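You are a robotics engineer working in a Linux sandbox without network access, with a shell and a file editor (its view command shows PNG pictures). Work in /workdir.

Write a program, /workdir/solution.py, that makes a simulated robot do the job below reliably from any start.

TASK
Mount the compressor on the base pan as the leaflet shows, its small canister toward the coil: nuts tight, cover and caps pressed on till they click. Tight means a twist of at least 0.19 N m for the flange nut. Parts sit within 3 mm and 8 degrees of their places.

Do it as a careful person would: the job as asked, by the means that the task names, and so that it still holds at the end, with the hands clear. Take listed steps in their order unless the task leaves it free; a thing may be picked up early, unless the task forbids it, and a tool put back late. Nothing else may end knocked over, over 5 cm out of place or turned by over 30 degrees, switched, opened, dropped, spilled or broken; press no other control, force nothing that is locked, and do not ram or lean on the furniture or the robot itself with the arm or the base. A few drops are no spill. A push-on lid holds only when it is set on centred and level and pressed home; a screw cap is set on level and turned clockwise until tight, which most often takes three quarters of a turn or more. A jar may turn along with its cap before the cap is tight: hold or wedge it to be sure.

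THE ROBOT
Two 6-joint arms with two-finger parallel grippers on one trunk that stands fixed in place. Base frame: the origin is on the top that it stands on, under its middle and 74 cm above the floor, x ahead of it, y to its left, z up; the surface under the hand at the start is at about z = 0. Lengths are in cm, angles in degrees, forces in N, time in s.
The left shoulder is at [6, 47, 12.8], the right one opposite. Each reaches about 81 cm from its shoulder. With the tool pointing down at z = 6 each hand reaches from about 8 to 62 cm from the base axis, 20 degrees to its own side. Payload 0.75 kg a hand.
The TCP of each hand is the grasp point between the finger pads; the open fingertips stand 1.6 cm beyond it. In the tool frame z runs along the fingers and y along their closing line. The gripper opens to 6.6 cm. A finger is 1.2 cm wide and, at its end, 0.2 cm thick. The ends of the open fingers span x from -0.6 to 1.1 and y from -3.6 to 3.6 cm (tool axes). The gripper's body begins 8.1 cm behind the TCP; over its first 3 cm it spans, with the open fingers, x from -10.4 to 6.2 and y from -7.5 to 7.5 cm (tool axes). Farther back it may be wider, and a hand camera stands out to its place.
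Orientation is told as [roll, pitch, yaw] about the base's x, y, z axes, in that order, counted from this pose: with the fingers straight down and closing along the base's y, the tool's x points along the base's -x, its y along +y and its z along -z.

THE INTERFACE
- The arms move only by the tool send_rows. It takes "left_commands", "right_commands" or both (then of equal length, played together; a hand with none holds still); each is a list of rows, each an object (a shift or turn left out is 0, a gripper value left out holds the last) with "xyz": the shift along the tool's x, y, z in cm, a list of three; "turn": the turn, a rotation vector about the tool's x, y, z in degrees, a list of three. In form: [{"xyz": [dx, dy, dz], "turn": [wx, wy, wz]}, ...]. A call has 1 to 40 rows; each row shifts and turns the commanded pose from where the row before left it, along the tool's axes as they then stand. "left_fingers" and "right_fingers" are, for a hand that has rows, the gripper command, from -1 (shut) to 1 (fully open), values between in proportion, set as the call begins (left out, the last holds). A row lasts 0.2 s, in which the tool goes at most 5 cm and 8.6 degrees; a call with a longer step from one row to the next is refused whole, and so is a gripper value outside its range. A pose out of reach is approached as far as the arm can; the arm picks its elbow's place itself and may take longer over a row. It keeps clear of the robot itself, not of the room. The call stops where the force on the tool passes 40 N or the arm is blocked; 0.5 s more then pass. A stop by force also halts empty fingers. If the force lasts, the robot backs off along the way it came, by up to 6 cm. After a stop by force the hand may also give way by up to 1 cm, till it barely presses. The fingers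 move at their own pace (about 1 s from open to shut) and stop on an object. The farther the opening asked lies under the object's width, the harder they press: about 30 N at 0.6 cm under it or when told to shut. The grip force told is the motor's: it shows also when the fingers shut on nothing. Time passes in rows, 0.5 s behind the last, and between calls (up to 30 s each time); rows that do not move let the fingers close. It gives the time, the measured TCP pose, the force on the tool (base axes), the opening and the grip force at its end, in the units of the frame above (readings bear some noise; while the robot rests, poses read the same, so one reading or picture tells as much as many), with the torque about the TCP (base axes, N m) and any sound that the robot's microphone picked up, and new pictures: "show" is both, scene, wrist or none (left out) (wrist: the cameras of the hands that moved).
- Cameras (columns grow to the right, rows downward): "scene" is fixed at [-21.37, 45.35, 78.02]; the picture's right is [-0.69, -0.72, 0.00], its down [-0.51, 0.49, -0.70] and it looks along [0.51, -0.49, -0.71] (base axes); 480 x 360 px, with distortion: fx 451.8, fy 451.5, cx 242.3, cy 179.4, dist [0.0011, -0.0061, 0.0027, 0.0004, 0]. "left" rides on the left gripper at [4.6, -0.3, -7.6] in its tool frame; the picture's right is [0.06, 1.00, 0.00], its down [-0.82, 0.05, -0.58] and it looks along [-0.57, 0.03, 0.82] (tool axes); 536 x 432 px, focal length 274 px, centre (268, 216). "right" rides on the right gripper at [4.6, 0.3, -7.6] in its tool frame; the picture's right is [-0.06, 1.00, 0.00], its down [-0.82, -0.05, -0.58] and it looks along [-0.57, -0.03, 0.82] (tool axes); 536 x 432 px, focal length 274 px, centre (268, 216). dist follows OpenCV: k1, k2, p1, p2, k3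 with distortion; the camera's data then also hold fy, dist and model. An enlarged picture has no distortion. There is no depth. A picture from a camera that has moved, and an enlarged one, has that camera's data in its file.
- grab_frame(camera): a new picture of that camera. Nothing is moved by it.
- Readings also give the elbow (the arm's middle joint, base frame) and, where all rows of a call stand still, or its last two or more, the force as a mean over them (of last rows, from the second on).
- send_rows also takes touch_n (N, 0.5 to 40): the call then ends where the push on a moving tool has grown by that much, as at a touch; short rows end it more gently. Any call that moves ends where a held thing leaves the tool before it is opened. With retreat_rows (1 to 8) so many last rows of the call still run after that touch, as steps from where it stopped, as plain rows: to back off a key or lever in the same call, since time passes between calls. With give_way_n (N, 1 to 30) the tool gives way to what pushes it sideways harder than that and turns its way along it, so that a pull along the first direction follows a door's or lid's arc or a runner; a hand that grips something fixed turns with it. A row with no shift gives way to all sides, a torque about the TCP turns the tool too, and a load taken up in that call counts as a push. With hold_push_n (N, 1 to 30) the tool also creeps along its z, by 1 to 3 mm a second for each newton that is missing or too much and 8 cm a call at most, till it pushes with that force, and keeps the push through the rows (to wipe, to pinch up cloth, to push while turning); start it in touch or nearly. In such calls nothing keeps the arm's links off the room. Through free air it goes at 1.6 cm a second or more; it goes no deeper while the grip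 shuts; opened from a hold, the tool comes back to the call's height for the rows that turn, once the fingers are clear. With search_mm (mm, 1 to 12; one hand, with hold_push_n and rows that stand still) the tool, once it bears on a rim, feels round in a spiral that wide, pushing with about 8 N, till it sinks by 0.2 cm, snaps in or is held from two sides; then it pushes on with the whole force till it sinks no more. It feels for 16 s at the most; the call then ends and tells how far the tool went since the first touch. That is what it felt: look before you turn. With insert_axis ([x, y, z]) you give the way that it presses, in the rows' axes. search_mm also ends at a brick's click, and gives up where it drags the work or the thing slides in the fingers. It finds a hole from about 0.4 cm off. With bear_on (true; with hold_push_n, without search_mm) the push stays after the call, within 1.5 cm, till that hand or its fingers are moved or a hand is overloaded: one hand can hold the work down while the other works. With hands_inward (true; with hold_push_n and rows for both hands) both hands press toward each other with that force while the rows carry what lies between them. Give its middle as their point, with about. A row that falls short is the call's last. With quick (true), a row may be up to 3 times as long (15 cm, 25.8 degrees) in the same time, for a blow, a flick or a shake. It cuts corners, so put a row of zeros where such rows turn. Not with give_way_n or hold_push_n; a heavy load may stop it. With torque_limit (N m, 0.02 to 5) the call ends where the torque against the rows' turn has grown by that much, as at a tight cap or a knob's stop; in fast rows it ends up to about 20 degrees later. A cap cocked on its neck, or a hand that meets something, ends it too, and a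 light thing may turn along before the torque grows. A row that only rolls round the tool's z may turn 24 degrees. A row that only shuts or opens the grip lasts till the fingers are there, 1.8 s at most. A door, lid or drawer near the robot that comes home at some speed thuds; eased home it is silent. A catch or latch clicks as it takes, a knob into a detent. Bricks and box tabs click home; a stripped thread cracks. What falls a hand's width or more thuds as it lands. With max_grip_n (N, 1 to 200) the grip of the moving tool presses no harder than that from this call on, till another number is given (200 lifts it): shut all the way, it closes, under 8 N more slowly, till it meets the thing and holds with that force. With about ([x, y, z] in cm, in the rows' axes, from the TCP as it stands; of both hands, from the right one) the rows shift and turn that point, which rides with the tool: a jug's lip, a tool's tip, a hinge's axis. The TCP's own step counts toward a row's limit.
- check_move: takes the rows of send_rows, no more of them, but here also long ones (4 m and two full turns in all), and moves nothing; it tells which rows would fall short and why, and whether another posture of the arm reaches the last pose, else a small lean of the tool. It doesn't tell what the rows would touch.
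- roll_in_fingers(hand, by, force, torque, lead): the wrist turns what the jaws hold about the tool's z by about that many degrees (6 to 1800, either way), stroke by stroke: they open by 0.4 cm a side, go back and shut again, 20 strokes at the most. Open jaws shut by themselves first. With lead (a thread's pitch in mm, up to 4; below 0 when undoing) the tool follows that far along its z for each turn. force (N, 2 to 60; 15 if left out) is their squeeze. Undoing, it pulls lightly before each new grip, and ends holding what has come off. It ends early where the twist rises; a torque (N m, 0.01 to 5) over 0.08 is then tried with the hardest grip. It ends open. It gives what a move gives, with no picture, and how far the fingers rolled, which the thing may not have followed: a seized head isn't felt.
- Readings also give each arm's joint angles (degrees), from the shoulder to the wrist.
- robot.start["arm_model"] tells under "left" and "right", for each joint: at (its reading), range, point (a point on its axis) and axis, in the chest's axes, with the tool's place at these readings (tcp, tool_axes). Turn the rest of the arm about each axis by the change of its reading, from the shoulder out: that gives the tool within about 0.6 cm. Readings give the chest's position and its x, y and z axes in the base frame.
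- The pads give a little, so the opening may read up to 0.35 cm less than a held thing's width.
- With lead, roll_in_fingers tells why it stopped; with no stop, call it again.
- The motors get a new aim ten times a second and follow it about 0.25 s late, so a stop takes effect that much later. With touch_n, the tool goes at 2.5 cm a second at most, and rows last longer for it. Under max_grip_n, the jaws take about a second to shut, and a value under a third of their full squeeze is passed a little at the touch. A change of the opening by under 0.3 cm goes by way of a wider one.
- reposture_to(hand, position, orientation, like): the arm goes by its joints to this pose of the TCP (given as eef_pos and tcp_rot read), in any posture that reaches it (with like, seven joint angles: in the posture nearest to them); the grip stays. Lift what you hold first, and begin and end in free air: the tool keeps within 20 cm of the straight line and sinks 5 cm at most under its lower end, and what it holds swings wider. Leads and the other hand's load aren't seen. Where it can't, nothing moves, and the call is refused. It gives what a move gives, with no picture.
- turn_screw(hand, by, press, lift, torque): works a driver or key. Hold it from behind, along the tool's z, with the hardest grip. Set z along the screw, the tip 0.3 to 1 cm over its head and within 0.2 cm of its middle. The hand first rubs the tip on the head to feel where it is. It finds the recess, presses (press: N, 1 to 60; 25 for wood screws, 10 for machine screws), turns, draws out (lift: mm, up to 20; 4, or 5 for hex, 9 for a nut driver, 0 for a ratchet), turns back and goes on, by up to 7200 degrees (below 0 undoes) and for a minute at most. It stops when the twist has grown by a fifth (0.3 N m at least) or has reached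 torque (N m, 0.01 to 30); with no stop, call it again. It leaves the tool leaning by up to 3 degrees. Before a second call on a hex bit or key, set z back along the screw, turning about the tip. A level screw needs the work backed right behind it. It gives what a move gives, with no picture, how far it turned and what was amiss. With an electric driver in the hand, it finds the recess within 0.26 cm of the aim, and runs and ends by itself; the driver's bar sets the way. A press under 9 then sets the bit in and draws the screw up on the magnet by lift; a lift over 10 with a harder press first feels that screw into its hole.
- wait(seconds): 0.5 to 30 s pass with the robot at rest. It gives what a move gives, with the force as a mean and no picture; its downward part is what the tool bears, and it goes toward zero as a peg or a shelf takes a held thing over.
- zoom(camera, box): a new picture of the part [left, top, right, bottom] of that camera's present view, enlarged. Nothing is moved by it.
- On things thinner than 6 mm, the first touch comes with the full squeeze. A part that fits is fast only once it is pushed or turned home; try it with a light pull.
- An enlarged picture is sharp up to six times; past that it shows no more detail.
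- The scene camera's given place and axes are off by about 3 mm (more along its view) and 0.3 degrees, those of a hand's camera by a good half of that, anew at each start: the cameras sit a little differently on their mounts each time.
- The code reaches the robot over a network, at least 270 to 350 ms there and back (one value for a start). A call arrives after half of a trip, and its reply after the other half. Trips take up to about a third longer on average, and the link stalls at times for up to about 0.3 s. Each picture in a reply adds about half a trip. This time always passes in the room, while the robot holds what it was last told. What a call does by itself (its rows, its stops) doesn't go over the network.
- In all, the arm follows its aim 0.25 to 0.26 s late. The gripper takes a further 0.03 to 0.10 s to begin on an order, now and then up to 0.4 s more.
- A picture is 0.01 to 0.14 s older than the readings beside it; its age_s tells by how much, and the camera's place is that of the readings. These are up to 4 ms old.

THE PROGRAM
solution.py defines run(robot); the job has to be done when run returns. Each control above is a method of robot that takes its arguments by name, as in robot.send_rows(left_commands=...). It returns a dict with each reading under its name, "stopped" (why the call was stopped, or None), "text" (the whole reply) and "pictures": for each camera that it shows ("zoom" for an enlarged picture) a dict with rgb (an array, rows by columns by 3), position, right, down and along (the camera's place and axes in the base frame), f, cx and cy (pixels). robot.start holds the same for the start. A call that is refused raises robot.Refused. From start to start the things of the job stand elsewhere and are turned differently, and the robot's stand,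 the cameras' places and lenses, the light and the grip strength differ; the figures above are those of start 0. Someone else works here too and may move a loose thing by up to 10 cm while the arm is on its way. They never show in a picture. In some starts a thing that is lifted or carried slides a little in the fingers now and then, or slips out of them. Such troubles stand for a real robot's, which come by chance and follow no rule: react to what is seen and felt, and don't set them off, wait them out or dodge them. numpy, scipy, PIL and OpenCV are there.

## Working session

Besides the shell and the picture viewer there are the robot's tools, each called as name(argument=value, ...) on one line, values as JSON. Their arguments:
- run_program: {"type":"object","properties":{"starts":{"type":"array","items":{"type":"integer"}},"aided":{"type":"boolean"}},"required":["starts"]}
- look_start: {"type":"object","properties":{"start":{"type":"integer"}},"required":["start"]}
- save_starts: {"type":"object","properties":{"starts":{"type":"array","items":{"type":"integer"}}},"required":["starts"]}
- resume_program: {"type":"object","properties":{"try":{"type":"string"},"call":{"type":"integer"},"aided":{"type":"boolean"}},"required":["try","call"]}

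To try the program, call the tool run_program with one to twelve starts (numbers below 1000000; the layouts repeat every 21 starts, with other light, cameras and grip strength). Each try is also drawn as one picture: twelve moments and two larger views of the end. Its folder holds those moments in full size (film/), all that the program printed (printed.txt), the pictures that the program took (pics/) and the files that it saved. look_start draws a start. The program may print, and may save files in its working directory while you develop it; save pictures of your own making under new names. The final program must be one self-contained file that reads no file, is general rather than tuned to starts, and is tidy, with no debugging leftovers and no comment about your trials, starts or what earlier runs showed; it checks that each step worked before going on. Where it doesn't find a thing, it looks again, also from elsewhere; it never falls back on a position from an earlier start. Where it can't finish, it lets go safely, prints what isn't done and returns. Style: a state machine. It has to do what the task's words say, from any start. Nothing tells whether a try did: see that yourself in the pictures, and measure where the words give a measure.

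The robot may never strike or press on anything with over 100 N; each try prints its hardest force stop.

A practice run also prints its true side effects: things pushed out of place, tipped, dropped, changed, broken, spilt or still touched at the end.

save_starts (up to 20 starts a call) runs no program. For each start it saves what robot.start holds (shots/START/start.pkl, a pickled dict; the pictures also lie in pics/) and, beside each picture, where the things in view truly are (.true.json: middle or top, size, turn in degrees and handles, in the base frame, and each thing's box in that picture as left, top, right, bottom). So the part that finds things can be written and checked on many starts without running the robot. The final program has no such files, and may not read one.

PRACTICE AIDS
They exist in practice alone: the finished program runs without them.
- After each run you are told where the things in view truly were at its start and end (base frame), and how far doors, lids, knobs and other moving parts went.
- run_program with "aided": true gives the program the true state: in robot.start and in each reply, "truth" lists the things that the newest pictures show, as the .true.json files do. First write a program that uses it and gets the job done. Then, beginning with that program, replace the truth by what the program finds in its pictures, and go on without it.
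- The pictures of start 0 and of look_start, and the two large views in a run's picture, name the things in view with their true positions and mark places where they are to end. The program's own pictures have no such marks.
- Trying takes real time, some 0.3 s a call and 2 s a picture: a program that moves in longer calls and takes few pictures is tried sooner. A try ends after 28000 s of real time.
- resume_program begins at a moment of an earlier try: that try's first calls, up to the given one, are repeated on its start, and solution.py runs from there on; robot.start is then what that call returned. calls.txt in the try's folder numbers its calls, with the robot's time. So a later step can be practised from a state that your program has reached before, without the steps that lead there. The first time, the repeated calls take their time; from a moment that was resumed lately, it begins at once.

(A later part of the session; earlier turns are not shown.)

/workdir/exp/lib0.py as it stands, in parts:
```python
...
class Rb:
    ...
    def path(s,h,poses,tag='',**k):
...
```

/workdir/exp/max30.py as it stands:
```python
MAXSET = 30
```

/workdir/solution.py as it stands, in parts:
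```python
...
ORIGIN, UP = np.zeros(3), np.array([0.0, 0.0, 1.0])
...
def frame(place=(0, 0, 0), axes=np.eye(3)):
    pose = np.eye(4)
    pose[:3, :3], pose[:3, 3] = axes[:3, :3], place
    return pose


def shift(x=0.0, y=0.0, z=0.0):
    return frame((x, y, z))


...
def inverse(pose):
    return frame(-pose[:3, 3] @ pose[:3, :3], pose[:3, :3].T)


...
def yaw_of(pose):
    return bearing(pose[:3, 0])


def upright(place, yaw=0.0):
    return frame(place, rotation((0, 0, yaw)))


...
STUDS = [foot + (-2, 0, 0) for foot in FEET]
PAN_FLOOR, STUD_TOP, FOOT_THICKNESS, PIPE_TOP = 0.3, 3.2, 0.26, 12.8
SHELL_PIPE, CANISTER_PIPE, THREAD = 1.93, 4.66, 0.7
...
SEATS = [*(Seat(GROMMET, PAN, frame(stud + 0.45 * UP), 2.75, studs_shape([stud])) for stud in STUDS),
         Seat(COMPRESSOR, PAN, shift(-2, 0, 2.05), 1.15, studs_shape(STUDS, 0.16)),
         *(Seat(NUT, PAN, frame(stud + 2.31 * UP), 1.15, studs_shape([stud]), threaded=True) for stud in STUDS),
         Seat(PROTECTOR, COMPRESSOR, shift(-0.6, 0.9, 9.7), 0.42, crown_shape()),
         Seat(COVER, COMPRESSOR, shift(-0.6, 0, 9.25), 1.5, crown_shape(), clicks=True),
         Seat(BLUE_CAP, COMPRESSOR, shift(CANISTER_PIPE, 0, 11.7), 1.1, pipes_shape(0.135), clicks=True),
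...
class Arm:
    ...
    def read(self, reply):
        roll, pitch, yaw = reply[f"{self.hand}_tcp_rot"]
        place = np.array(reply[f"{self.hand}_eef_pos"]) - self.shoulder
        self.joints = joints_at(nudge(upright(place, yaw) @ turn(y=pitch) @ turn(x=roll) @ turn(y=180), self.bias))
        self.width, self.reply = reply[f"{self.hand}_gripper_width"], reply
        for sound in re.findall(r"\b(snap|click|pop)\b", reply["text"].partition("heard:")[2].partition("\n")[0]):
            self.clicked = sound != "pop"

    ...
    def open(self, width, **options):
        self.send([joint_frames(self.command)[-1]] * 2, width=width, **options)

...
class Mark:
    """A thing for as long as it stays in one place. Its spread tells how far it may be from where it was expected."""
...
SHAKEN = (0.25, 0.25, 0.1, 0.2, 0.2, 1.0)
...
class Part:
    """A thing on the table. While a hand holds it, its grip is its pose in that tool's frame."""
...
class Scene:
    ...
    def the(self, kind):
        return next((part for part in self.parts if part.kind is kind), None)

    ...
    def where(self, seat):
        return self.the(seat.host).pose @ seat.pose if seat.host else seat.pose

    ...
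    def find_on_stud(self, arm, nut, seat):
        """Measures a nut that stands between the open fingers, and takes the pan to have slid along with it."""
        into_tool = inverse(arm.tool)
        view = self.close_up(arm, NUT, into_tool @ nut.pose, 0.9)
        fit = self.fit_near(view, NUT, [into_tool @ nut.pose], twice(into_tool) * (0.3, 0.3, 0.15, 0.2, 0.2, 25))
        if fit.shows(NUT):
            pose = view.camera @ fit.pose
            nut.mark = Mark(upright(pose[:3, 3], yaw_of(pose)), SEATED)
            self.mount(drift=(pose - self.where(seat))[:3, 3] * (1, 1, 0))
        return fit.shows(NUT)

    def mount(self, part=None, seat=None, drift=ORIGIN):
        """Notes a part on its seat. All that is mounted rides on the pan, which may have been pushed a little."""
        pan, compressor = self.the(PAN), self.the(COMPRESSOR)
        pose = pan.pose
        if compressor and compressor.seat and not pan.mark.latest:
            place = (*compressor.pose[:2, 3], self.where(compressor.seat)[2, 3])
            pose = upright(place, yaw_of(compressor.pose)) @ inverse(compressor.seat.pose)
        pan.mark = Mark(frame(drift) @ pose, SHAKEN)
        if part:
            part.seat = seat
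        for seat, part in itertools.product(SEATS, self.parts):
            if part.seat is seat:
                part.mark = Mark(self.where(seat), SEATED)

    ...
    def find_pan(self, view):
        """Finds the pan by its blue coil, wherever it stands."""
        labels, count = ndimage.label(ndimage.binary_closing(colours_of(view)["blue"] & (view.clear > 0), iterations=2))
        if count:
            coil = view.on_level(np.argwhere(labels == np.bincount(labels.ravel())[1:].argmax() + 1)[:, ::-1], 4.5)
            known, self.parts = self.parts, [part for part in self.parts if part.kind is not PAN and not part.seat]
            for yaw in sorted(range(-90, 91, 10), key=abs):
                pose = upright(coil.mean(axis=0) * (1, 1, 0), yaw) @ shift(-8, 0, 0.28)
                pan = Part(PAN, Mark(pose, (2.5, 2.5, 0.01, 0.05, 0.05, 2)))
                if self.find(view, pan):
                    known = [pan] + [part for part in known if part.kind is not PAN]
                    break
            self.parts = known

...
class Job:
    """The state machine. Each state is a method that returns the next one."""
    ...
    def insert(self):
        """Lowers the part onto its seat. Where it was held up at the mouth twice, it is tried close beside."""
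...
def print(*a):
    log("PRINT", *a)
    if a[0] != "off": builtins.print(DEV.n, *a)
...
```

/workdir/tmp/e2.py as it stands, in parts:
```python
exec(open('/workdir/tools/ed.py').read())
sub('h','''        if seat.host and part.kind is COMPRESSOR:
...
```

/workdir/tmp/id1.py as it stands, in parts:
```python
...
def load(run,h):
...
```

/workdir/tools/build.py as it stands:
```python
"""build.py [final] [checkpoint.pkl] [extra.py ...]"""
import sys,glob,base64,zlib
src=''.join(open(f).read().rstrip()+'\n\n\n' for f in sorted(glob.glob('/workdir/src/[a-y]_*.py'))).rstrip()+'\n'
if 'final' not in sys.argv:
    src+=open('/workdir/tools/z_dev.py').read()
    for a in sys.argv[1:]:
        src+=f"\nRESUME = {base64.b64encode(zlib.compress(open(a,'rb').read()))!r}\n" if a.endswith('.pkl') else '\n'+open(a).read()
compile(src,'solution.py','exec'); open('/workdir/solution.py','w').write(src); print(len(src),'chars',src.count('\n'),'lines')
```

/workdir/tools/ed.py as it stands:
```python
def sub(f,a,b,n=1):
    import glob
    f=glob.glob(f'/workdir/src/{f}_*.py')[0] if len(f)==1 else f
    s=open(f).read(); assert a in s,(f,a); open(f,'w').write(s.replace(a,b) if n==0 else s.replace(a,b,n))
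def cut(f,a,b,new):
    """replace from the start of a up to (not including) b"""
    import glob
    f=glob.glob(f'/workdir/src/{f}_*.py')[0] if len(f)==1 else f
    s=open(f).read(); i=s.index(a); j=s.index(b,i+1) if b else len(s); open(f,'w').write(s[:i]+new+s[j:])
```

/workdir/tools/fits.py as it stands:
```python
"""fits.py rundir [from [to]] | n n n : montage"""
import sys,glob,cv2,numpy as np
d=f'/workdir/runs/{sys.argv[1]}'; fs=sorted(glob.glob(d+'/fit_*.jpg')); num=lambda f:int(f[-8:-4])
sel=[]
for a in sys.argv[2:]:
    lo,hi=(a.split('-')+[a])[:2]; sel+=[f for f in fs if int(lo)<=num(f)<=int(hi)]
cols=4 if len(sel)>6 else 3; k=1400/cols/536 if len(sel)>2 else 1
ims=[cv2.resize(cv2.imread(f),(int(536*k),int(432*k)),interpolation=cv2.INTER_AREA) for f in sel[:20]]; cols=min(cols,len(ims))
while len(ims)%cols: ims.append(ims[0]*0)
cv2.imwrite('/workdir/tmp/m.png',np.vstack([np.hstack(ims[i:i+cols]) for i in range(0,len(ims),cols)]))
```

```bash
cd /workdir && cat > tmp/e3.py <<'EOF'
exec(open('/workdir/tools/ed.py').read())
sub('f','''            place = (*compressor.pose[:2, 3], self.where(compressor.seat)[2, 3])
            pose = upright(place, yaw_of(compressor.pose)) @ inverse(compressor.seat.pose)
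        pan.mark = Mark(frame(drift) @ pose, SHAKEN)
''','''            pose = compressor.pose @ inverse(compressor.seat.pose)
        pan.mark = Mark(upright((*pose[:2, 3] + drift, PAN_FEET), yaw_of(pose)), SHAKEN)
''')
sub('f','seat=None, drift=ORIGIN','seat=None, drift=(0, 0)')
sub('f','self.mount(drift=(pose - self.where(seat))[:3, 3] * (1, 1, 0))','self.mount(drift=(pose - self.where(seat))[:2, 3])')
sub('f','shift(-8, 0, 0.28)','shift(-8, 0, PAN_FEET)')
sub('c','PAN_FLOOR, STUD_TOP, FOOT_THICKNESS, PIPE_TOP = 0.3,','PAN_FEET, PAN_FLOOR, STUD_TOP, FOOT_THICKNESS, PIPE_TOP = 0.24, 0.3,')
EOF
python3 tmp/e3.py; python3 tools/build.py final; python3 - <<'EOF'
import sys,pickle,glob
sys.path.insert(0,'/workdir')
import solution as S, numpy as np
class R: pass
r=R(); r.start=pickle.load(open(sorted(glob.glob('shots/*/start.pkl'))[0],'rb'))
j=S.Job(r); sc=j.scene
sc.parts.append(S.Part(S.PAN,S.Mark(S.upright((30,1,0.5),3),S.SHAKEN)))
sc.mount(); print(sc.the(S.PAN).pose[:3,3])
c=S.Part(S.COMPRESSOR,S.Mark(S.upright((20,1,0),3),S.SHAKEN)); sc.parts.append(c)
sc.mount(c,S.SEATS[3]); print(sc.the(S.PAN).pose[:3,3],c.pose[:3,3])
sc.mount(drift=np.array([0.5,0.2])); print(sc.the(S.PAN).pose[:3,3],c.pose[:3,3],S.yaw_of(c.pose))
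EOF
python3 tools/build.py exp/max30.py
```

```text
101661 chars 2096 lines
[30.    1.    0.24]
[30.    1.    0.24] [28.00274093  0.89532809  2.29      ]
[30.5   1.2   0.24] [28.50274093  1.09532809  2.29      ] 3.0000000000000004
108298 chars 2203 lines
```

run_program(starts=[99,100,101,103,106,108,110,111,115,116,119,123], aided=false)

```text
start 99: the program ran to its end; ended at 2632 s after 1187 calls; force stops 0; side effects: none; picture: runs/064_start99/film.png
truly, at the start (base frame, cm): compressor middle [37.2, 23.6, 6.4], turned -99.0 degrees; rubber grommet middle [31.0, -36.4, 0.8], turned -87.0 degrees; rubber grommet middle [6.5, -31.2, 0.8], turned -8.0 degrees; overload protector middle [9.8, 3.6, 0.7], turned 69.0 degrees; flange nut middle [10.8, -1.7, 0.5], turned -100.0 degrees; flange nut middle [30.5, -22.3, 0.5], turned 63.0 degrees; flange nut middle [24.4, -25.9, 0.5], turned 33.0 degrees; terminal cover middle [6.1, 28.6, 1.2], turned -139.0 degrees; red pipe cap middle [27.6, 9.5, 0.8], turned -18.0 degrees; blue pipe cap middle [17.2, 27.2, 0.8], turned -129.0 degrees; base pan middle [26.0, -5.0, 3.9], turned -90.0 degrees; leaflet middle [59.7, -6.2, 13.3], turned -86.0 degrees; nut driver middle [28.0, -44.0, 9.3], turned -90.0 degrees
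truly, at the end (base frame, cm): compressor middle [22.9, -4.7, 8.7], turned -84.0 degrees; rubber grommet middle [25.8, 0.7, 1.5], turned 98.0 degrees; rubber grommet middle [17.6, -5.1, 1.5], turned -26.0 degrees; overload protector middle [22.7, -3.8, 12.7], turned 136.0 degrees; flange nut middle [25.8, 0.6, 3.1], turned -65.0 degrees; flange nut middle [26.7, -9.4, 3.1], turned 36.0 degrees; flange nut middle [17.6, -5.2, 3.1], turned -140.0 degrees; terminal cover middle [22.8, -4.7, 12.7], turned 95.0 degrees; red pipe cap middle [25.3, -4.5, 14.7], turned 65.0 degrees; blue pipe cap middle [28.0, -4.2, 14.7], turned 175.0 degrees; nut driver middle [28.0, -44.0, 9.3], turned -90.0 degrees

start 100: the program ran to its end; ended at 4285 s after 1512 calls; force stops 0; side effects: none; picture: runs/064_start100/film.png
truly, at the start (base frame, cm): compressor middle [25.1, 23.7, 6.4], turned -165.0 degrees; rubber grommet middle [9.4, -26.6, 0.8], turned -178.0 degrees; rubber grommet middle [31.2, -24.5, 0.8], turned 174.0 degrees; rubber grommet middle [31.9, -16.6, 0.8], turned 105.0 degrees; overload protector middle [20.8, 36.5, 0.7], turned 86.0 degrees; flange nut middle [38.4, -28.4, 0.5], turned 104.0 degrees; flange nut middle [26.5, -36.7, 0.5], turned 139.0 degrees; flange nut middle [45.3, -9.3, 0.5], turned -132.0 degrees; terminal cover middle [38.6, 30.0, 1.2], turned 178.0 degrees; red pipe cap middle [43.8, 5.2, 0.8], turned -125.0 degrees; blue pipe cap middle [32.8, 36.1, 0.8], turned 105.0 degrees; base pan middle [31.0, 0.0, 3.9], turned -90.0 degrees; leaflet middle [59.6, -3.4, 13.3], turned -93.0 degrees; nut driver middle [33.0, -39.0, 9.3], turned -90.0 degrees
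truly, at the end (base frame, cm): compressor middle [27.7, 1.0, 8.7], turned -92.0 degrees; overload protector middle [20.8, 36.5, 0.7], turned 86.0 degrees; flange nut middle [31.3, 6.0, 3.1], turned -88.0 degrees; flange nut middle [22.4, 1.2, 3.1], turned -81.0 degrees; flange nut middle [22.4, -2.6, 1.2], turned -23.0 degrees; terminal cover middle [38.6, 30.0, 1.2], turned 178.0 degrees; red pipe cap middle [43.8, 5.2, 0.8], turned -125.0 degrees; blue pipe cap middle [32.8, 36.1, 0.8], turned 105.0 degrees; nut driver middle [33.0, -39.0, 9.3], turned -90.0 degrees
597 flange nut, grasp: the part is not under the hand
611 flange nut, approach: the part is not where it was seen
686 flange nut, run_down: the fingers missed the nut
712 flange nut, straddle: the nut does not show on its stud
738 flange nut, straddle: the nut does not show on its stud
764 flange nut, straddle: the nut does not show on its stud
1018 flange nut, choose: no hand has the reach and the room for it
1058 flange nut, choose: no hand has the reach and the room for it
1103 flange nut, choose: no hand has the reach and the room for it
1148 flange nut, choose: no hand has the reach and the room for it
1192 flange nut, choose: no hand has the reach and the room for it
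1236 flange nut, choose: no hand has the reach and the room for it
1280 flange nut, choose: no hand has the reach and the room for it
1325 flange nut, choose: no hand has the reach and the room for it
1370 flange nut, choose: no hand has the reach and the room for it
1415 flange nut, choose: no hand has the reach and the room for it
1460 flange nut, choose: no hand has the reach and the room for it
1506 flange nut, choose: no hand has the reach and the room for it
1509 Not done: flange nut
1509 Not done: overload protector
1509 Not done: terminal cover
1509 Not done: blue cap
1509 Not done: red cap

start 101: the program ran to its end; ended at 2917 s after 1341 calls; force stops 0; side effects: none; picture: runs/064_start101/film.png
truly, at the start (base frame, cm): compressor middle [24.0, 24.8, 6.4], turned -61.0 degrees; rubber grommet middle [46.0, -6.4, 0.8], turned 8.0 degrees; rubber grommet middle [42.0, -19.4, 0.8], turned -174.0 degrees; rubber grommet middle [34.6, -17.4, 0.8], turned -68.0 degrees; overload protector middle [47.7, 20.9, 0.7], turned 168.0 degrees; flange nut middle [13.6, -2.8, 0.5], turned 13.0 degrees; flange nut middle [13.3, -7.8, 0.5], turned 104.0 degrees; flange nut middle [12.8, -32.0, 0.5], turned -91.0 degrees; terminal cover middle [44.9, 33.5, 1.2], turned -140.0 degrees; red pipe cap middle [38.3, 42.4, 0.8], turned 150.0 degrees; blue pipe cap middle [21.4, 45.6, 0.8], turned 161.0 degrees; nut driver middle [33.0, -39.0, 9.3], turned -90.0 degrees; base pan middle [31.0, 0.0, 3.9], turned -90.0 degrees
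truly, at the end (base frame, cm): compressor middle [27.5, -0.1, 8.7], turned -87.0 degrees; rubber grommet middle [22.2, -0.5, 1.5], turned 99.0 degrees; flange nut middle [30.6, 5.1, 3.1], turned 32.0 degrees; flange nut middle [22.2, -0.4, 3.1], turned 7.0 degrees; terminal cover middle [27.4, -0.1, 12.7], turned 93.0 degrees; red pipe cap middle [29.9, 0.1, 14.7], turned 107.0 degrees; blue pipe cap middle [32.7, 0.2, 14.7], turned 12.0 degrees; nut driver middle [33.0, -39.0, 9.3], turned -90.0 degrees
268 flange nut, grasp: the part is not under the hand
291 flange nut, approach: the part is not where it was seen

start 103: the program ran to its end; ended at 2652 s after 1272 calls; force stops 0; side effects: none; picture: runs/064_start103/film.png
truly, at the start (base frame, cm): compressor middle [39.8, 20.3, 6.4], turned -88.0 degrees; rubber grommet middle [32.5, -33.9, 0.8], turned -112.0 degrees; rubber grommet middle [38.6, -25.2, 0.8], turned -123.0 degrees; rubber grommet middle [15.3, -20.3, 0.8], turned -144.0 degrees; overload protector middle [32.8, 43.9, 0.7], turned 6.0 degrees; flange nut middle [35.7, -29.7, 0.5], turned 10.0 degrees; flange nut middle [47.7, -1.1, 0.5], turned -141.0 degrees; flange nut middle [17.6, -9.5, 0.5], turned 70.0 degrees; terminal cover middle [28.1, 26.5, 1.2], turned -86.0 degrees; red pipe cap middle [43.5, 34.7, 0.8], turned 1.0 degrees; blue pipe cap middle [4.2, 11.1, 0.8], turned 92.0 degrees; base pan middle [31.0, 0.0, 3.9], turned -90.0 degrees; leaflet middle [63.0, -8.3, 13.3], turned -84.0 degrees; nut driver middle [33.0, -39.0, 9.3], turned -90.0 degrees
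truly, at the end (base frame, cm): compressor middle [27.4, 0.1, 8.7], turned -88.0 degrees; rubber grommet middle [30.6, 5.3, 1.5], turned 74.0 degrees; rubber grommet middle [22.0, -0.1, 1.5], turned -4.0 degrees; flange nut middle [22.1, -0.1, 3.1], turned 124.0 degrees; flange nut middle [31.0, -4.7, 3.1], turned -122.0 degrees; flange nut middle [30.5, 5.3, 3.1], turned -17.0 degrees; terminal cover middle [27.3, 0.1, 12.7], turned 92.0 degrees; red pipe cap middle [29.8, 0.2, 14.7], turned -41.0 degrees; blue pipe cap middle [32.6, 0.3, 14.7], turned -116.0 degrees; nut driver middle [33.0, -39.0, 9.3], turned -90.0 degrees
158 grommet, grasp: the fingers did not get round the part
778 flange nut, grasp: the fingers missed the part

start 106: the program ran to its end; ended at 2933 s after 1384 calls; force stops 0; side effects: none; picture: runs/064_start106/film.png
truly, at the start (base frame, cm): compressor middle [29.8, 25.1, 6.4], turned -49.0 degrees; rubber grommet middle [30.0, -28.4, 0.8], turned 36.0 degrees; rubber grommet middle [8.8, -3.0, 0.8], turned -43.0 degrees; rubber grommet middle [16.6, -24.7, 0.8], turned -34.0 degrees; overload protector middle [36.3, 38.0, 0.7], turned -98.0 degrees; flange nut middle [14.5, -15.2, 0.5], turned -160.0 degrees; flange nut middle [13.8, -33.0, 0.5], turned 160.0 degrees; flange nut middle [37.8, -21.7, 0.5], turned 175.0 degrees; terminal cover middle [45.6, 28.0, 1.2], turned 99.0 degrees; red pipe cap middle [47.2, 10.7, 0.8], turned -160.0 degrees; blue pipe cap middle [44.8, 36.4, 0.8], turned -168.0 degrees; nut driver middle [33.0, -39.0, 9.3], turned -90.0 degrees; base pan middle [31.0, 0.0, 3.9], turned -90.0 degrees
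truly, at the end (base frame, cm): compressor middle [26.7, 0.2, 8.7], turned -86.0 degrees; rubber grommet middle [21.3, -0.2, 1.5], turned 171.0 degrees; flange nut middle [29.7, 5.4, 3.1], turned 180.0 degrees; flange nut middle [21.4, -0.2, 3.1], turned -96.0 degrees; flange nut middle [30.4, -4.6, 3.1], turned 47.0 degrees; terminal cover middle [26.6, 0.2, 12.7], turned -86.0 degrees; red pipe cap middle [29.1, 0.3, 14.7], turned -143.0 degrees; blue pipe cap middle [31.9, 0.5, 14.7], turned -58.0 degrees; nut driver middle [33.0, -39.0, 9.3], turned -90.0 degrees
77 grommet, insert: the part does not go onto its seat
95 grommet, insert: the part does not go onto its seat
139 grommet, approach: the part is not where it was seen
758 flange nut, run_down: the fingers missed the nut

start 108: the program ran to its end; ended at 2557 s after 1068 calls; force stops 0; side effects: none; picture: runs/064_start108/film.png
truly, at the start (base frame, cm): compressor middle [20.4, 23.8, 6.4], turned 97.0 degrees; rubber grommet middle [16.4, -32.5, 0.8], turned -172.0 degrees; rubber grommet middle [44.6, -12.1, 0.8], turned -30.0 degrees; rubber grommet middle [17.1, -9.6, 0.8], turned 117.0 degrees; overload protector middle [40.1, 32.9, 0.7], turned -71.0 degrees; flange nut middle [43.1, -23.8, 0.5], turned 12.0 degrees; flange nut middle [45.0, -28.7, 0.5], turned 14.0 degrees; terminal cover middle [35.3, 24.4, 1.2], turned -175.0 degrees; red pipe cap middle [41.8, 20.0, 0.8], turned 161.0 degrees; blue pipe cap middle [20.2, 44.4, 0.8], turned 82.0 degrees; nut driver middle [33.0, -39.0, 9.3], turned -90.0 degrees
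truly, at the end (base frame, cm): compressor middle [28.3, 0.6, 8.7], turned -87.0 degrees; rubber grommet middle [32.0, -4.2, 1.5], turned 169.0 degrees; rubber grommet middle [23.0, 0.4, 1.5], turned -61.0 degrees; overload protector middle [40.1, 32.9, 0.7], turned -71.0 degrees; flange nut middle [31.4, 5.9, 3.1], turned 29.0 degrees; flange nut middle [32.1, -3.8, 3.9], turned -59.0 degrees; flange nut middle [23.0, 0.4, 3.1], turned 72.0 degrees; terminal cover middle [35.3, 24.4, 1.2], turned -175.0 degrees; red pipe cap middle [41.8, 20.0, 0.8], turned 161.0 degrees; blue pipe cap middle [20.2, 44.4, 0.8], turned 82.0 degrees; nut driver middle [33.0, -39.0, 9.3], turned -90.0 degrees
719 flange nut, approach: no hand has the reach and the room for it
722 flange nut, choose: no hand has the reach and the room for it
838 flange nut, insert: the nut has come down beside the middle of its stud
1065 Not done: flange nut
1065 Not done: overload protector
1065 Not done: terminal cover
1065 Not done: blue cap
1065 Not done: red cap

start 110: the program ran to its end; ended at 2843 s after 1282 calls; force stops 0; side effects: none; picture: runs/064_start110/film.png
truly, at the start (base frame, cm): compressor middle [29.2, 26.5, 6.4], turned -90.0 degrees; rubber grommet middle [22.2, -42.5, 0.8], turned -48.0 degrees; rubber grommet middle [30.2, -25.1, 0.8], turned 85.0 degrees; rubber grommet middle [44.5, -22.3, 0.8], turned -36.0 degrees; overload protector middle [42.2, 22.4, 0.7], turned -171.0 degrees; flange nut middle [25.0, -24.2, 1.3], turned -133.0 degrees; flange nut middle [14.1, -29.1, 0.5], turned -79.0 degrees; flange nut middle [20.2, -17.3, 0.5], turned 81.0 degrees; terminal cover middle [31.1, 43.7, 1.2], turned -72.0 degrees; red pipe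 cap middle [7.6, 13.9, 0.8], turned -14.0 degrees; blue pipe cap middle [4.4, 20.9, 0.8], turned 117.0 degrees; base pan middle [31.0, 0.0, 3.9], turned -90.0 degrees; leaflet middle [58.2, 8.8, 13.3], turned -101.0 degrees; nut driver middle [33.0, -39.0, 9.3], turned -90.0 degrees
truly, at the end (base frame, cm): compressor middle [28.1, -0.2, 8.7], turned -86.0 degrees; rubber grommet middle [31.1, 5.1, 1.5], turned 149.0 degrees; overload protector middle [28.0, 0.7, 12.7], turned 29.0 degrees; flange nut middle [31.8, -4.9, 3.1], turned 110.0 degrees; flange nut middle [22.8, -0.6, 3.1], turned 9.0 degrees; flange nut middle [31.1, 5.1, 3.1], turned 39.0 degrees; terminal cover middle [28.0, -0.2, 12.7], turned 94.0 degrees; red pipe cap middle [30.5, 0.0, 14.7], turned 23.0 degrees; blue pipe cap middle [33.3, 0.2, 14.7], turned 150.0 degrees; nut driver middle [33.0, -39.0, 9.3], turned -90.0 degrees
692 flange nut, run_down: the fingers missed the nut
1113 terminal cover, approach: the part is not where it was seen

start 111: the program ran to its end; ended at 2873 s after 1306 calls; force stops 0; side effects: none; picture: runs/064_start111/film.png
truly, at the start (base frame, cm): compressor middle [7.8, 21.1, 6.4], turned -83.0 degrees; rubber grommet middle [48.0, -13.9, 0.8], turned 43.0 degrees; rubber grommet middle [35.2, -27.2, 0.8], turned 25.0 degrees; rubber grommet middle [44.4, -21.7, 0.8], turned 128.0 degrees; overload protector middle [54.9, 21.0, 0.7], turned -128.0 degrees; flange nut middle [20.9, -25.0, 0.5], turned -93.0 degrees; flange nut middle [16.2, -26.5, 0.5], turned 38.0 degrees; flange nut middle [26.5, -46.7, 0.5], turned 10.0 degrees; terminal cover middle [30.1, 25.8, 1.2], turned 13.0 degrees; red pipe cap middle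 [41.9, 15.0, 0.8], turned -160.0 degrees; blue pipe cap middle [47.9, 17.2, 0.8], turned -57.0 degrees; base pan middle [31.0, -10.0, 3.9], turned -90.0 degrees; leaflet middle [66.1, -10.1, 13.3], turned -88.0 degrees; nut driver middle [33.0, -49.0, 9.3], turned -90.0 degrees
truly, at the end (base frame, cm): compressor middle [28.1, -9.8, 8.7], turned -92.0 degrees; rubber grommet middle [22.9, -9.6, 1.5], turned 86.0 degrees; rubber grommet middle [31.4, -15.0, 1.5], turned -54.0 degrees; flange nut middle [22.9, -9.5, 3.1], turned 135.0 degrees; flange nut middle [31.8, -4.9, 3.1], turned 31.0 degrees; flange nut middle [31.3, -14.9, 3.1], turned 147.0 degrees; terminal cover middle [28.0, -9.8, 12.7], turned -92.0 degrees; red pipe cap middle [30.6, -9.9, 14.7], turned 121.0 degrees; blue pipe cap middle [33.3, -10.0, 14.7], turned 30.0 degrees; nut driver middle [33.0, -49.0, 9.3], turned -90.0 degrees

start 115: the program ran to its end; ended at 2715 s after 1298 calls; force stops 0; side effects: none; picture: runs/064_start115/film.png
truly, at the start (base frame, cm): compressor middle [9.6, 14.8, 6.4], turned 168.0 degrees; rubber grommet middle [32.1, -26.7, 0.8], turned 4.0 degrees; rubber grommet middle [12.3, -10.4, 0.8], turned -105.0 degrees; rubber grommet middle [12.2, -15.2, 0.8], turned 53.0 degrees; overload protector middle [38.3, 27.2, 0.7], turned -121.0 degrees; flange nut middle [18.1, -25.4, 0.5], turned -159.0 degrees; flange nut middle [46.9, -40.4, 0.5], turned -137.0 degrees; terminal cover middle [34.6, 18.2, 1.2], turned -3.0 degrees; red pipe cap middle [32.5, 34.3, 0.8], turned 142.0 degrees; blue pipe cap middle [25.3, 16.6, 0.8], turned -70.0 degrees; base pan middle [31.0, -5.0, 3.9], turned -90.0 degrees; leaflet middle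 [56.0, -2.1, 13.3], turned -90.0 degrees; nut driver middle [33.0, -44.0, 9.3], turned -90.0 degrees
truly, at the end (base frame, cm): compressor middle [27.6, -5.1, 8.7], turned -88.0 degrees; rubber grommet middle [30.7, 0.0, 1.5], turned -172.0 degrees; rubber grommet middle [22.2, -5.4, 1.5], turned 176.0 degrees; flange nut middle [31.2, -9.9, 3.1], turned -16.0 degrees; flange nut middle [22.3, -5.4, 3.1], turned 20.0 degrees; flange nut middle [30.7, 0.1, 3.1], turned 112.0 degrees; terminal cover middle [27.4, -5.1, 12.7], turned 91.0 degrees; red pipe cap middle [30.0, -5.0, 14.7], turned 129.0 degrees; blue pipe cap middle [32.7, -4.9, 14.7], turned -114.0 degrees; nut driver middle [33.0, -44.0, 9.3], turned -90.0 degrees
1038 flange nut, tighten: the nut does not come tight

start 116: the program ran to its end; ended at 3054 s after 1337 calls; force stops 0; side effects: none; picture: runs/064_start116/film.png
truly, at the start (base frame, cm): compressor middle [29.9, 13.6, 6.4], turned 112.0 degrees; rubber grommet middle [14.3, -9.4, 0.8], turned -143.0 degrees; rubber grommet middle [30.2, -29.4, 0.8], turned -147.0 degrees; rubber grommet middle [30.9, -38.3, 0.8], turned -31.0 degrees; overload protector middle [16.1, 23.2, 0.7], turned 154.0 degrees; flange nut middle [47.8, -17.8, 0.5], turned 38.0 degrees; flange nut middle [7.5, -15.0, 0.5], turned 111.0 degrees; terminal cover middle [37.0, 29.3, 1.2], turned -136.0 degrees; red pipe cap middle [16.9, 17.4, 0.8], turned 75.0 degrees; blue pipe cap middle [48.0, 12.4, 0.8], turned -69.0 degrees; base pan middle [31.0, -10.0, 3.9], turned -90.0 degrees; leaflet middle [63.4, -21.4, 13.3], turned -87.0 degrees
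truly, at the end (base frame, cm): compressor middle [27.9, -10.7, 8.7], turned -90.0 degrees; rubber grommet middle [31.3, -15.7, 1.5], turned 93.0 degrees; flange nut middle [22.6, -10.6, 3.1], turned -56.0 degrees; flange nut middle [31.3, -15.8, 3.1], turned -17.0 degrees; flange nut middle [31.4, -5.7, 3.1], turned 48.0 degrees; terminal cover middle [27.8, -10.7, 12.7], turned -91.0 degrees; red pipe cap middle [30.3, -10.7, 14.7], turned -31.0 degrees; blue pipe cap middle [33.1, -10.8, 14.7], turned 20.0 degrees; nut driver middle [33.0, -49.0, 9.3], turned -90.0 degrees; base pan middle [30.4, -10.7, 3.9], turned -91.0 degrees
237 compressor, align: the seat is not where it was seen
271 flange nut, approach: no hand has the reach and the room for it
758 flange nut, choose: no hand has the reach and the room for it

start 119: the program ran to its end; ended at 3029 s after 1384 calls; force stops 0; side effects: none; picture: runs/064_start119/film.png
truly, at the start (base frame, cm): compressor middle [9.8, 21.0, 6.4], turned -91.0 degrees; rubber grommet middle [20.4, -26.2, 0.8], turned -25.0 degrees; rubber grommet middle [5.7, -21.9, 0.8], turned -53.0 degrees; rubber grommet middle [-3.0, -14.7, 0.8], turned 147.0 degrees; overload protector middle [21.1, 29.6, 0.7], turned -106.0 degrees; flange nut middle [35.6, 3.2, 0.5], turned 177.0 degrees; flange nut middle [36.7, -14.8, 0.5], turned 61.0 degrees; flange nut middle [27.3, -23.1, 0.5], turned -159.0 degrees; terminal cover middle [22.4, 13.0, 1.2], turned 117.0 degrees; red pipe cap middle [38.5, 20.6, 0.8], turned 135.0 degrees; blue pipe cap middle [19.3, 25.4, 0.8], turned -19.0 degrees; base pan middle [21.0, -5.0, 3.9], turned -90.0 degrees; leaflet middle [51.3, -4.9, 13.3], turned -90.0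 degrees; nut driver middle [23.1, -44.0, 9.3], turned -78.0 degrees
truly, at the end (base frame, cm): compressor middle [18.0, -5.8, 8.7], turned -87.0 degrees; rubber grommet middle [21.0, -0.4, 1.5], turned 160.0 degrees; rubber grommet middle [12.7, -6.0, 1.5], turned -91.0 degrees; flange nut middle [12.7, -6.0, 3.1], turned 34.0 degrees; flange nut middle [21.1, -0.5, 3.1], turned -1.0 degrees; terminal cover middle [17.9, -5.8, 12.7], turned 93.0 degrees; red pipe cap middle [20.4, -5.6, 14.7], turned 125.0 degrees; blue pipe cap middle [23.2, -5.5, 14.7], turned -84.0 degrees; nut driver middle [23.1, -44.0, 9.3], turned -78.0 degrees

start 123: the program ran to its end; ended at 2845 s after 1261 calls; force stops 0; side effects: none; picture: runs/064_start123/film.png
truly, at the start (base frame, cm): compressor middle [29.5, 12.6, 6.4], turned 108.0 degrees; rubber grommet middle [17.4, -8.5, 0.8], turned 7.0 degrees; rubber grommet middle [30.8, -26.6, 0.8], turned -84.0 degrees; rubber grommet middle [28.4, -47.6, 0.8], turned 97.0 degrees; overload protector middle [30.1, 30.7, 0.7], turned 82.0 degrees; flange nut middle [45.8, -23.0, 0.5], turned 106.0 degrees; flange nut middle [5.4, -25.1, 0.5], turned 11.0 degrees; flange nut middle [44.5, -40.8, 0.5], turned -166.0 degrees; terminal cover middle [10.7, 13.1, 1.2], turned 103.0 degrees; red pipe cap middle [40.9, 21.9, 0.8], turned 11.0 degrees; blue pipe cap middle [9.6, -8.4, 0.8], turned 111.0 degrees; base pan middle [31.0, -10.0, 3.9], turned -90.0 degrees; nut driver middle [33.0, -49.0, 9.3], turned -90.0 degrees; leaflet middle [64.6, -6.8, 13.3], turned -93.0 degrees
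truly, at the end (base frame, cm): compressor middle [27.8, -10.1, 8.7], turned -90.0 degrees; rubber grommet middle [22.5, -10.1, 1.5], turned 7.0 degrees; rubber grommet middle [31.3, -15.1, 1.5], turned 144.0 degrees; flange nut middle [31.2, -15.0, 3.1], turned 101.0 degrees; flange nut middle [22.5, -10.1, 3.1], turned 130.0 degrees; flange nut middle [31.1, -5.0, 3.1], turned -69.0 degrees; terminal cover middle [27.7, -10.1, 12.7], turned -90.0 degrees; red pipe cap middle [30.2, -10.1, 14.7], turned -153.0 degrees; blue pipe cap middle [33.0, -10.1, 14.7], turned 109.0 degrees; nut driver middle [33.0, -49.0, 9.3], turned -90.0 degrees
295 flange nut, insert: the nut has come down beside the middle of its stud
1042 overload protector, insert: the part does not go onto its seat
```

```bash
cd /workdir; W=150 tools/lgu 064_start100 636 700 | grep -v "STATE rec"; tools/mv 064_start100 672 688 | cut -c1-190; echo; W=150 tools/lgu 064_start108 815 900 | head -60; tools/mv 064_start108 833 840 | cut -c1-190
```

```text
[637] fit flange nut q0.76 s2.39 at[44.93 -8.62 -0.14] yaw18.5 tilt0.3 
[637] STATE carry flange nut right w1.22
[640] fit flange nut q0.74 s2.39 at[45.05 -8.51 2.53] yaw18.9 tilt1.0 
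[643] STATE align flange nut right w1.22
[645] fit landmark q0.92 s2.81 at[29.66 0.46 0.22] yaw4.3 tilt0.0 
[647] fit flange nut q0.81 s2.39 at[20.03 -1.82 5.1 ] yaw-61.1 tilt0.4 
[647] STATE insert flange nut right w1.22
[652] lower 4 miss [-0.07 0.07 -0.01] lead [-0.05 0.6 0.58 -0.1 0.02 0.44]
[655] lower 3 miss [0.04 0.05 -0.04] lead [-0.3 0.59 0.5 -0.11 -0.15 0.12]
[655] STATE release flange nut right w1.22
[656] push [0. 0. 0.] at [21.85 -0.38 3.2 ] F [-0.7, -6.3, -1.2] lead [0.02 0.03 -0.09 0.02 -0.45 -0.01]
[658] STATE check flange nut right w2.82
[660] fit flange nut q0.55 s4.00 at[21.85 -0.37 3.02] yaw-60.8 tilt0.2 
[660] STATE straddle flange nut right w2.82
[667] fit compressor q0.59 s3.70 at[27.7 0.18 2.35] yaw4.5 tilt0.1 
[671] fit flange nut q0.48 s4.00 at[21.98 -0.46 2.99] yaw-69.5 tilt0.3 
[676] lower 4 miss [0.05 -0. 0.12] lead [-0.21 0.82 0.07 0.12 -0.01 0.01]
[676] STATE run_down flange nut left w2.78 cost5.4 stroke90 lean20 to seat5
[679] fit flange nut q0.52 s4.00 at[22.09 -0.72 2.93] yaw-62.0 tilt0.2 
[686] PRINT flange nut, run_down: the fingers missed the nut
[689] STATE choose flange nut left w2.41
[689] STATE straddle flange nut left w2.41
[697] fit compressor q0.69 s3.88 at[28.24 1.05 2.36] yaw0.9 tilt0.1 
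672 l rows1 [0.68 0.58 -0.14 0. 0. 0. ] pos[21.73 -1.06 6.46] F[-1.9 10.3 -0.8] T[-0.07 -0.06 0.02] w2.78 g0.0
 glide [0.14 -0.19 -0.19] went [0.27 -0.3 0.03 0.48 -0.04 -0.02] lead [0.32 1.21 -0.79 0.7 -0.05 0.22]
673 l rows2 [-0.74 -0.41 0.44 0. 0. 0. ] pos[21.69 -0.84 5.76] F[1.0 -3.7 1.7] T[0.12 0.1 -0.03] w2.78 g0.1
 glide [-0.08 0.06 -0.45] went [-0.04 0.22 -0.7 -0.03 0.2 0.28] lead [-0.4 0.29 0.25 0.22 -0.04 -0.28]
674 l rows2 [-0.35 -0.02 0.81 0. 0. 0. ] pos[21.7 -0.83 5.24] F[1.7 -0.6 3.0] T[0.07 0.08 0.01] w2.78 g0.1
 glide [-0.05 -0.07 -0.45] went [0.01 0.01 -0.52 -0.46 -0.16 0.02] lead [-0.46 0.84 -0.01 0.11 0.14 -0.2 ]
675 l rows2 [-0.2 0.05 0.36 0. 0. 0. ] pos[21.57 -0.91 4.95] F[1.2 0.2 2.4] T[0.14 0.09 -0.02] w2.78 g0.0
 glide [-0.06 -0.07 -0.41] went [-0.13 -0.08 -0.29 -0. -0. -0.01] lead [-0.38 0.93 0.06 0.14 -0.05 -0.19]
676 l rows1 [0.07 -0.01 0.18 0. 0. 0. ] pos[21.55 -0.94 4.71] F[0.4 -0.4 2.6] T[0.07 0.1 -0.03] w2.78 g0.1
 glide [0.01 -0.02 -0.15] went [-0.02 -0.03 -0.24 -0. -0. -0. ] lead [-0.21 0.82 0.07 0.12 -0.01 0.01]
677 l rows8 [0.58 0.95 -0.43 14.4 0.8 -43.1 ] {'left_fingers': -0.2727272727272727} pos[21.84 -1.57 4.92] F[-3.2 11.3 0.5] T[-0.03 -0.08 -0.11] w2.4 g0.1
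 swing 45.0 at 44.7 e [0.03 -0.18 0.15]
680 l rows1 [-0.11 0.1 0.17 0. 0. 0. ] pos[21.88 -1.54 4.79] F[-2.1 10.1 0.7] T[0.1 -0.03 -0.06] w2.4 g0.1
 glide [0.05 -0.09 -0.19] went [0.03 0.04 -0.13 0.14 0.01 0.13] lead [0.28 1.09 -0.94 -0.11 0.08 -0.18]
681 l rows15 [0.45 -1.37 -0.42 -31.3 -2. 84.9 ] {'torque_limit': 0.1 'left_fingers': -1.0} pos[21.07 -1.12 4.69] F[-0.9 -10.8 -1.4] T[0.01 -0.01 0.06] w1.17 g32.8
 swing -45.0 at -45.8 e [-0.86 -0.4 -0.18]
682 l rows3 [-0.62 0.98 0.04 -0.9 0. 0.5 ] pos[21.08 -1.15 4.65] F[1.8 -5.8 0.3] T[0.05 0.08 0.06] w1.17 g32.9
683 l rows15 [0.47 0.25 0.62 32.4 0.6 -85.5 ] {'left_fingers': -0.2727272727272727} pos[21.81 -1.48 4.56] F[-3.4 12.4 -0.3] T[-0.06 -0.04 -0.1] w2.4 g0.1
 swing 45.0 at 44.9 e [-0.12 0.2 -0.13]
684 l rows1 [-0.03 0.17 -0.12 0. 0. 0. ] pos[21.85 -1.6 4.68] F[-2.9 11.5 -1.0] T[-0.11 -0.09 -0.1] w2.4 g0.1
 glide [0.09 -0.16 0.1 ] went [0.04 -0.12 0.12 0.05 0.07 0.44] lead [0.29 0.82 -0.5 0.03 -0.08 0.06]
685 l rows15 [0.53 -1.37 -0.49 -31.4 -1.6 84.7 ] {'torque_limit': 0.1 'left_fingers': -1.0} pos[21.97 -0.67 4.42] F[1.9 -8.5 -2.5] T[0.1 -0.02 0.03] w0.01 g25.6
 swing -45.0 at -44.7 e [0.05 0.1 -0.45]
686 l rows3 [-0.19 0.16 0.44 0.6 -0.5 -0.2 ] pos[21.88 -0.62 4.38] F[-1.1 2.2 -0.8] T[-0.07 -0.08 -0.07] w0.01 g26.2
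687 l rows3 [-0.11 0.01 0. -0.2 -0.2 -0.1 ] pos[21.89 -0.63 4.39] F[1.1 -4.2 0.5] T[0.06 -0.03 -0.03] w0.01 g25.9
688 l rows2 [0. 0. 0. 0. 0. 0.] {'left_fingers': -0.2727272727272727} pos[21.41 -0.89 4.46] F[-1.7 0.1 -2.1] T[-0.18 0.07 -0.06] w2.37 g0.1

[816] lower 5 miss [-0.03 -0.16 -0.04] lead [0.02 1.01 -0.9 0.12 0.27 -0.11]
[819] fit flange nut q0.73 s2.49 at[13.1 0.07 -0.15] yaw-64.2 tilt1.3 
[819] STATE carry flange nut right w1.21
[822] fit flange nut q0.78 s2.50 at[13.05 0.03 2.24] yaw-64.0 tilt0.9 
[824] STATE align flange nut right w1.2
[826] fit landmark q0.96 s2.87 at[30.97 1.01 0.3 ] yaw3.1 tilt0.0 
[828] fit flange nut q0.78 s2.59 at[30.39 -6.04 4.6 ] yaw152.7 tilt1.0 
[828] STATE insert flange nut right w1.2
[834] lower 5 miss [-0.03 0.01 0.01] lead [-0.31 0.93 -0. 0.18 0.08 -0.46]
[838] !! ['stopped in row 1 (right hand): the held thing left the tool; the commanded pose is now the measured one']
[838] lower 4 miss [-0.19 -0.06 -0.22] lead [0. 0. 0. 0. 0. 0.]
[838] PRINT flange nut, insert: the nut has come down beside the middle of its stud
[838] STATE recover flange nut right w0.0
[841] STATE choose flange nut right w2.41
[841] STATE search flange nut right w2.41
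[862] STATE choose flange nut left w6.58
[862] STATE search flange nut left w6.58
[883] STATE choose flange nut right w6.59
[883] STATE search flange nut right w6.59
833 r rows1 [-0.09 0. 0.23 0. 0. 0. ] pos[32.02 -5.27 5.96] F[0.4 0.7 3.4] T[-0.15 0.07 -0.06] w1.2 g32.5
 glide [0.01 -0.01 -0.25] went [0.01 -0.04 -0.26 -0.01 -0.01 -0.03] lead [-0.39 0.97 -0.06 0.2 0.12 -0.54]
834 r rows1 [-0.02 -0.02 0.15 0. 0. 0. ] pos[32.06 -5.26 5.8] F[0.0 1.3 2.7] T[-0.11 0.02 -0.02] w1.2 g32.9
 glide [0.01 0.01 -0.15] went [0.04 0.01 -0.16 -0. -0.01 -0.01] lead [-0.31 0.93 -0. 0.18 0.08 -0.46]
835 r rows1 [0.13 -0.28 0.25 0. 0. 0. ] pos[32.09 -5.25 5.51] F[0.4 1.0 3.5] T[-0.09 -0.01 0.03] w1.2 g32.6
 glide [-0.01 0.01 -0.2 ] went [0.04 0.01 -0.29 -0.11 -0.01 -0.12] lead [0.22 0.53 0.72 0.11 -0.24 0.02]
836 r rows1 [-0.02 -0.09 0.2 0. 0. 0. ] pos[32.14 -5.24 5.35] F[1.6 1.0 2.4] T[-0.08 0.0 0.06] w1.2 g32.4
 glide [-0.03 0. -0.2 ] went [0.06 0.01 -0.16 0.1 -0.09 -0.06] lead [0.38 0.54 0.77 0.06 -0.19 0.2 ]
837 r rows1 [-0.06 -0.08 0.19 0. 0. 0. ] pos[32.12 -5.26 5.17] F[-0.2 0.5 2.8] T[-0.15 0.05 0.03] w1.2 g33.1
 glide [-0.07 -0. -0.2 ] went [-0.02 -0.02 -0.18 -0.01 -0. -0.12] lead [0.43 0.54 0.82 0.08 -0.23 0.13]
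838 r rows1 [-0.04 -0.06 0.15 0. 0. 0. ] pos[32.18 -5.2 5.23] F[0.7 2.2 1.7] T[-0.07 0.05 -0.05] w0.0 g25.5 stopped in row 1 (right hand): the held thing left the tool; the commanded pose is
 glide [-0.06 0.01 -0.15] went [0.07 0.06 0.06 0.3 -0.06 -0.25] lead [0. 0. 0. 0. 0. 0.]
839 r rows3 [0. 0. 0. 0. 0. 0.] pos[32.18 -5.19 5.24] F[2.0 2.4 0.1] T[-0.06 0.08 -0.03] w0.0 g26.2
840 r rows2 [0. 0. 0. 0. 0. 0.] {'right_fingers': -0.2727272727272727} pos[32.28 -5.22 5.24] F[1.9 2.2 1.1] T[-0.05 0.11 0.04] w2.41 g0.1
```

```bash
cd /workdir && python3 tools/fits.py 064_start100 660-660 671-671 679-679 700-704 1000-1018; cp tmp/m.png tmp/m1.png; W=150 tools/lgu 064_start100 975 1062 | grep -v "STATE rec"; python3 tmp/first.py 063 064 | sed 's/.* lat/lat/' | grep lat | sort -r | head -12; python3 tmp/first.py 059 060 057 058 | sed 's/.* lat/lat/' | grep lat | sort -r | head -5; ls runs/064_start108/pics | tail -30 | tr '\n' ' '
```

```text
[981] push [-0. -0. -14.] at [21.9 1.74 2.4 ] F [1.3, -6.2, 14.1] lead [0.09 2.11 1.69 -0.88 1.67 -0.1 ]
[982] TWIST 0.26 friction0.05 firedFalse flat-2 w1.2>1.3 g32.5 e[-0.15 0.21 -0.07] trim0.00
[986] fit flange nut q0.85 s4.00 at[21.99 1.7 2.38] yaw-171.6 tilt0.0 
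[991] fit compressor q0.60 s3.73 at[27.75 1.45 2.37] yaw-1.9 tilt0.1 
[991] STATE choose flange nut left w6.6
[991] STATE approach flange nut left w6.6 cost4.6 stroke0.0 lean29 to seat6
[999] fit compressor q0.68 s3.81 at[27.7 1.55 2.31] yaw-2.1 tilt0.1 
[1002] STATE inspect flange nut right w6.6
[1018] fit flange nut T180 q0.00 s0.00 at[21.94 -2.04 0.5 ] yaw13.9 tilt0.3 
[1018] STATE choose flange nut right w6.6
[1018] PRINT flange nut, choose: no hand has the reach and the room for it
[1021] STATE choose flange nut right w6.6
[1021] STATE search flange nut right w6.6
[1040] STATE choose flange nut right w6.6
[1040] STATE approach flange nut right w6.6 cost6.4 stroke0.0 lean-20 to seat6
[1043] STATE inspect flange nut right w6.56
[1058] fit flange nut T180 q0.00 s0.00 at[21.92 -2.03 0.51] yaw13.4 tilt0.1 
[1058] STATE choose flange nut right w6.56
[1058] PRINT flange nut, choose: no hand has the reach and the room for it
[1061] STATE choose flange nut right w6.56
[1061] STATE search flange nut right w6.56
lat0.96 w1.17 then w0.01
lat0.34 w1.23 then w1.22
lat0.31 w1.21 then w1.21
lat0.30 w1.21 then w1.21
lat0.28 w1.37 then w1.19
lat0.26 w1.22 then w1.22
lat0.26 w1.21 then w1.39
lat0.26 w1.2 then w1.4
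lat0.25 w1.22 then w1.21
lat0.25 w1.2 then w1.4
lat0.25 w1.2 then w1.22
lat0.24 w1.22 then w1.39
lat0.41 w1.54 then w0.03
lat0.40 w1.59 then w1.38
lat0.37 w1.59 then w1.4
lat0.33 w1.21 then w1.23
lat0.32 w1.63 then w1.35
948_right.json 948_right.png 954_left.json 954_left.png 957_left.json 957_left.png 960_left.json 960_left.png 963_left.json 963_left.png 966_left.json 966_left.png 969_left.json 969_left.png 974_right.json 974_right.png 977_right.json 977_right.png 980_right.json 980_right.png 983_right.json 983_right.png 986_right.json 986_right.png 990_right.json 990_right.png 995_left.json 995_left.png 998_left.json 998_left.png 
```

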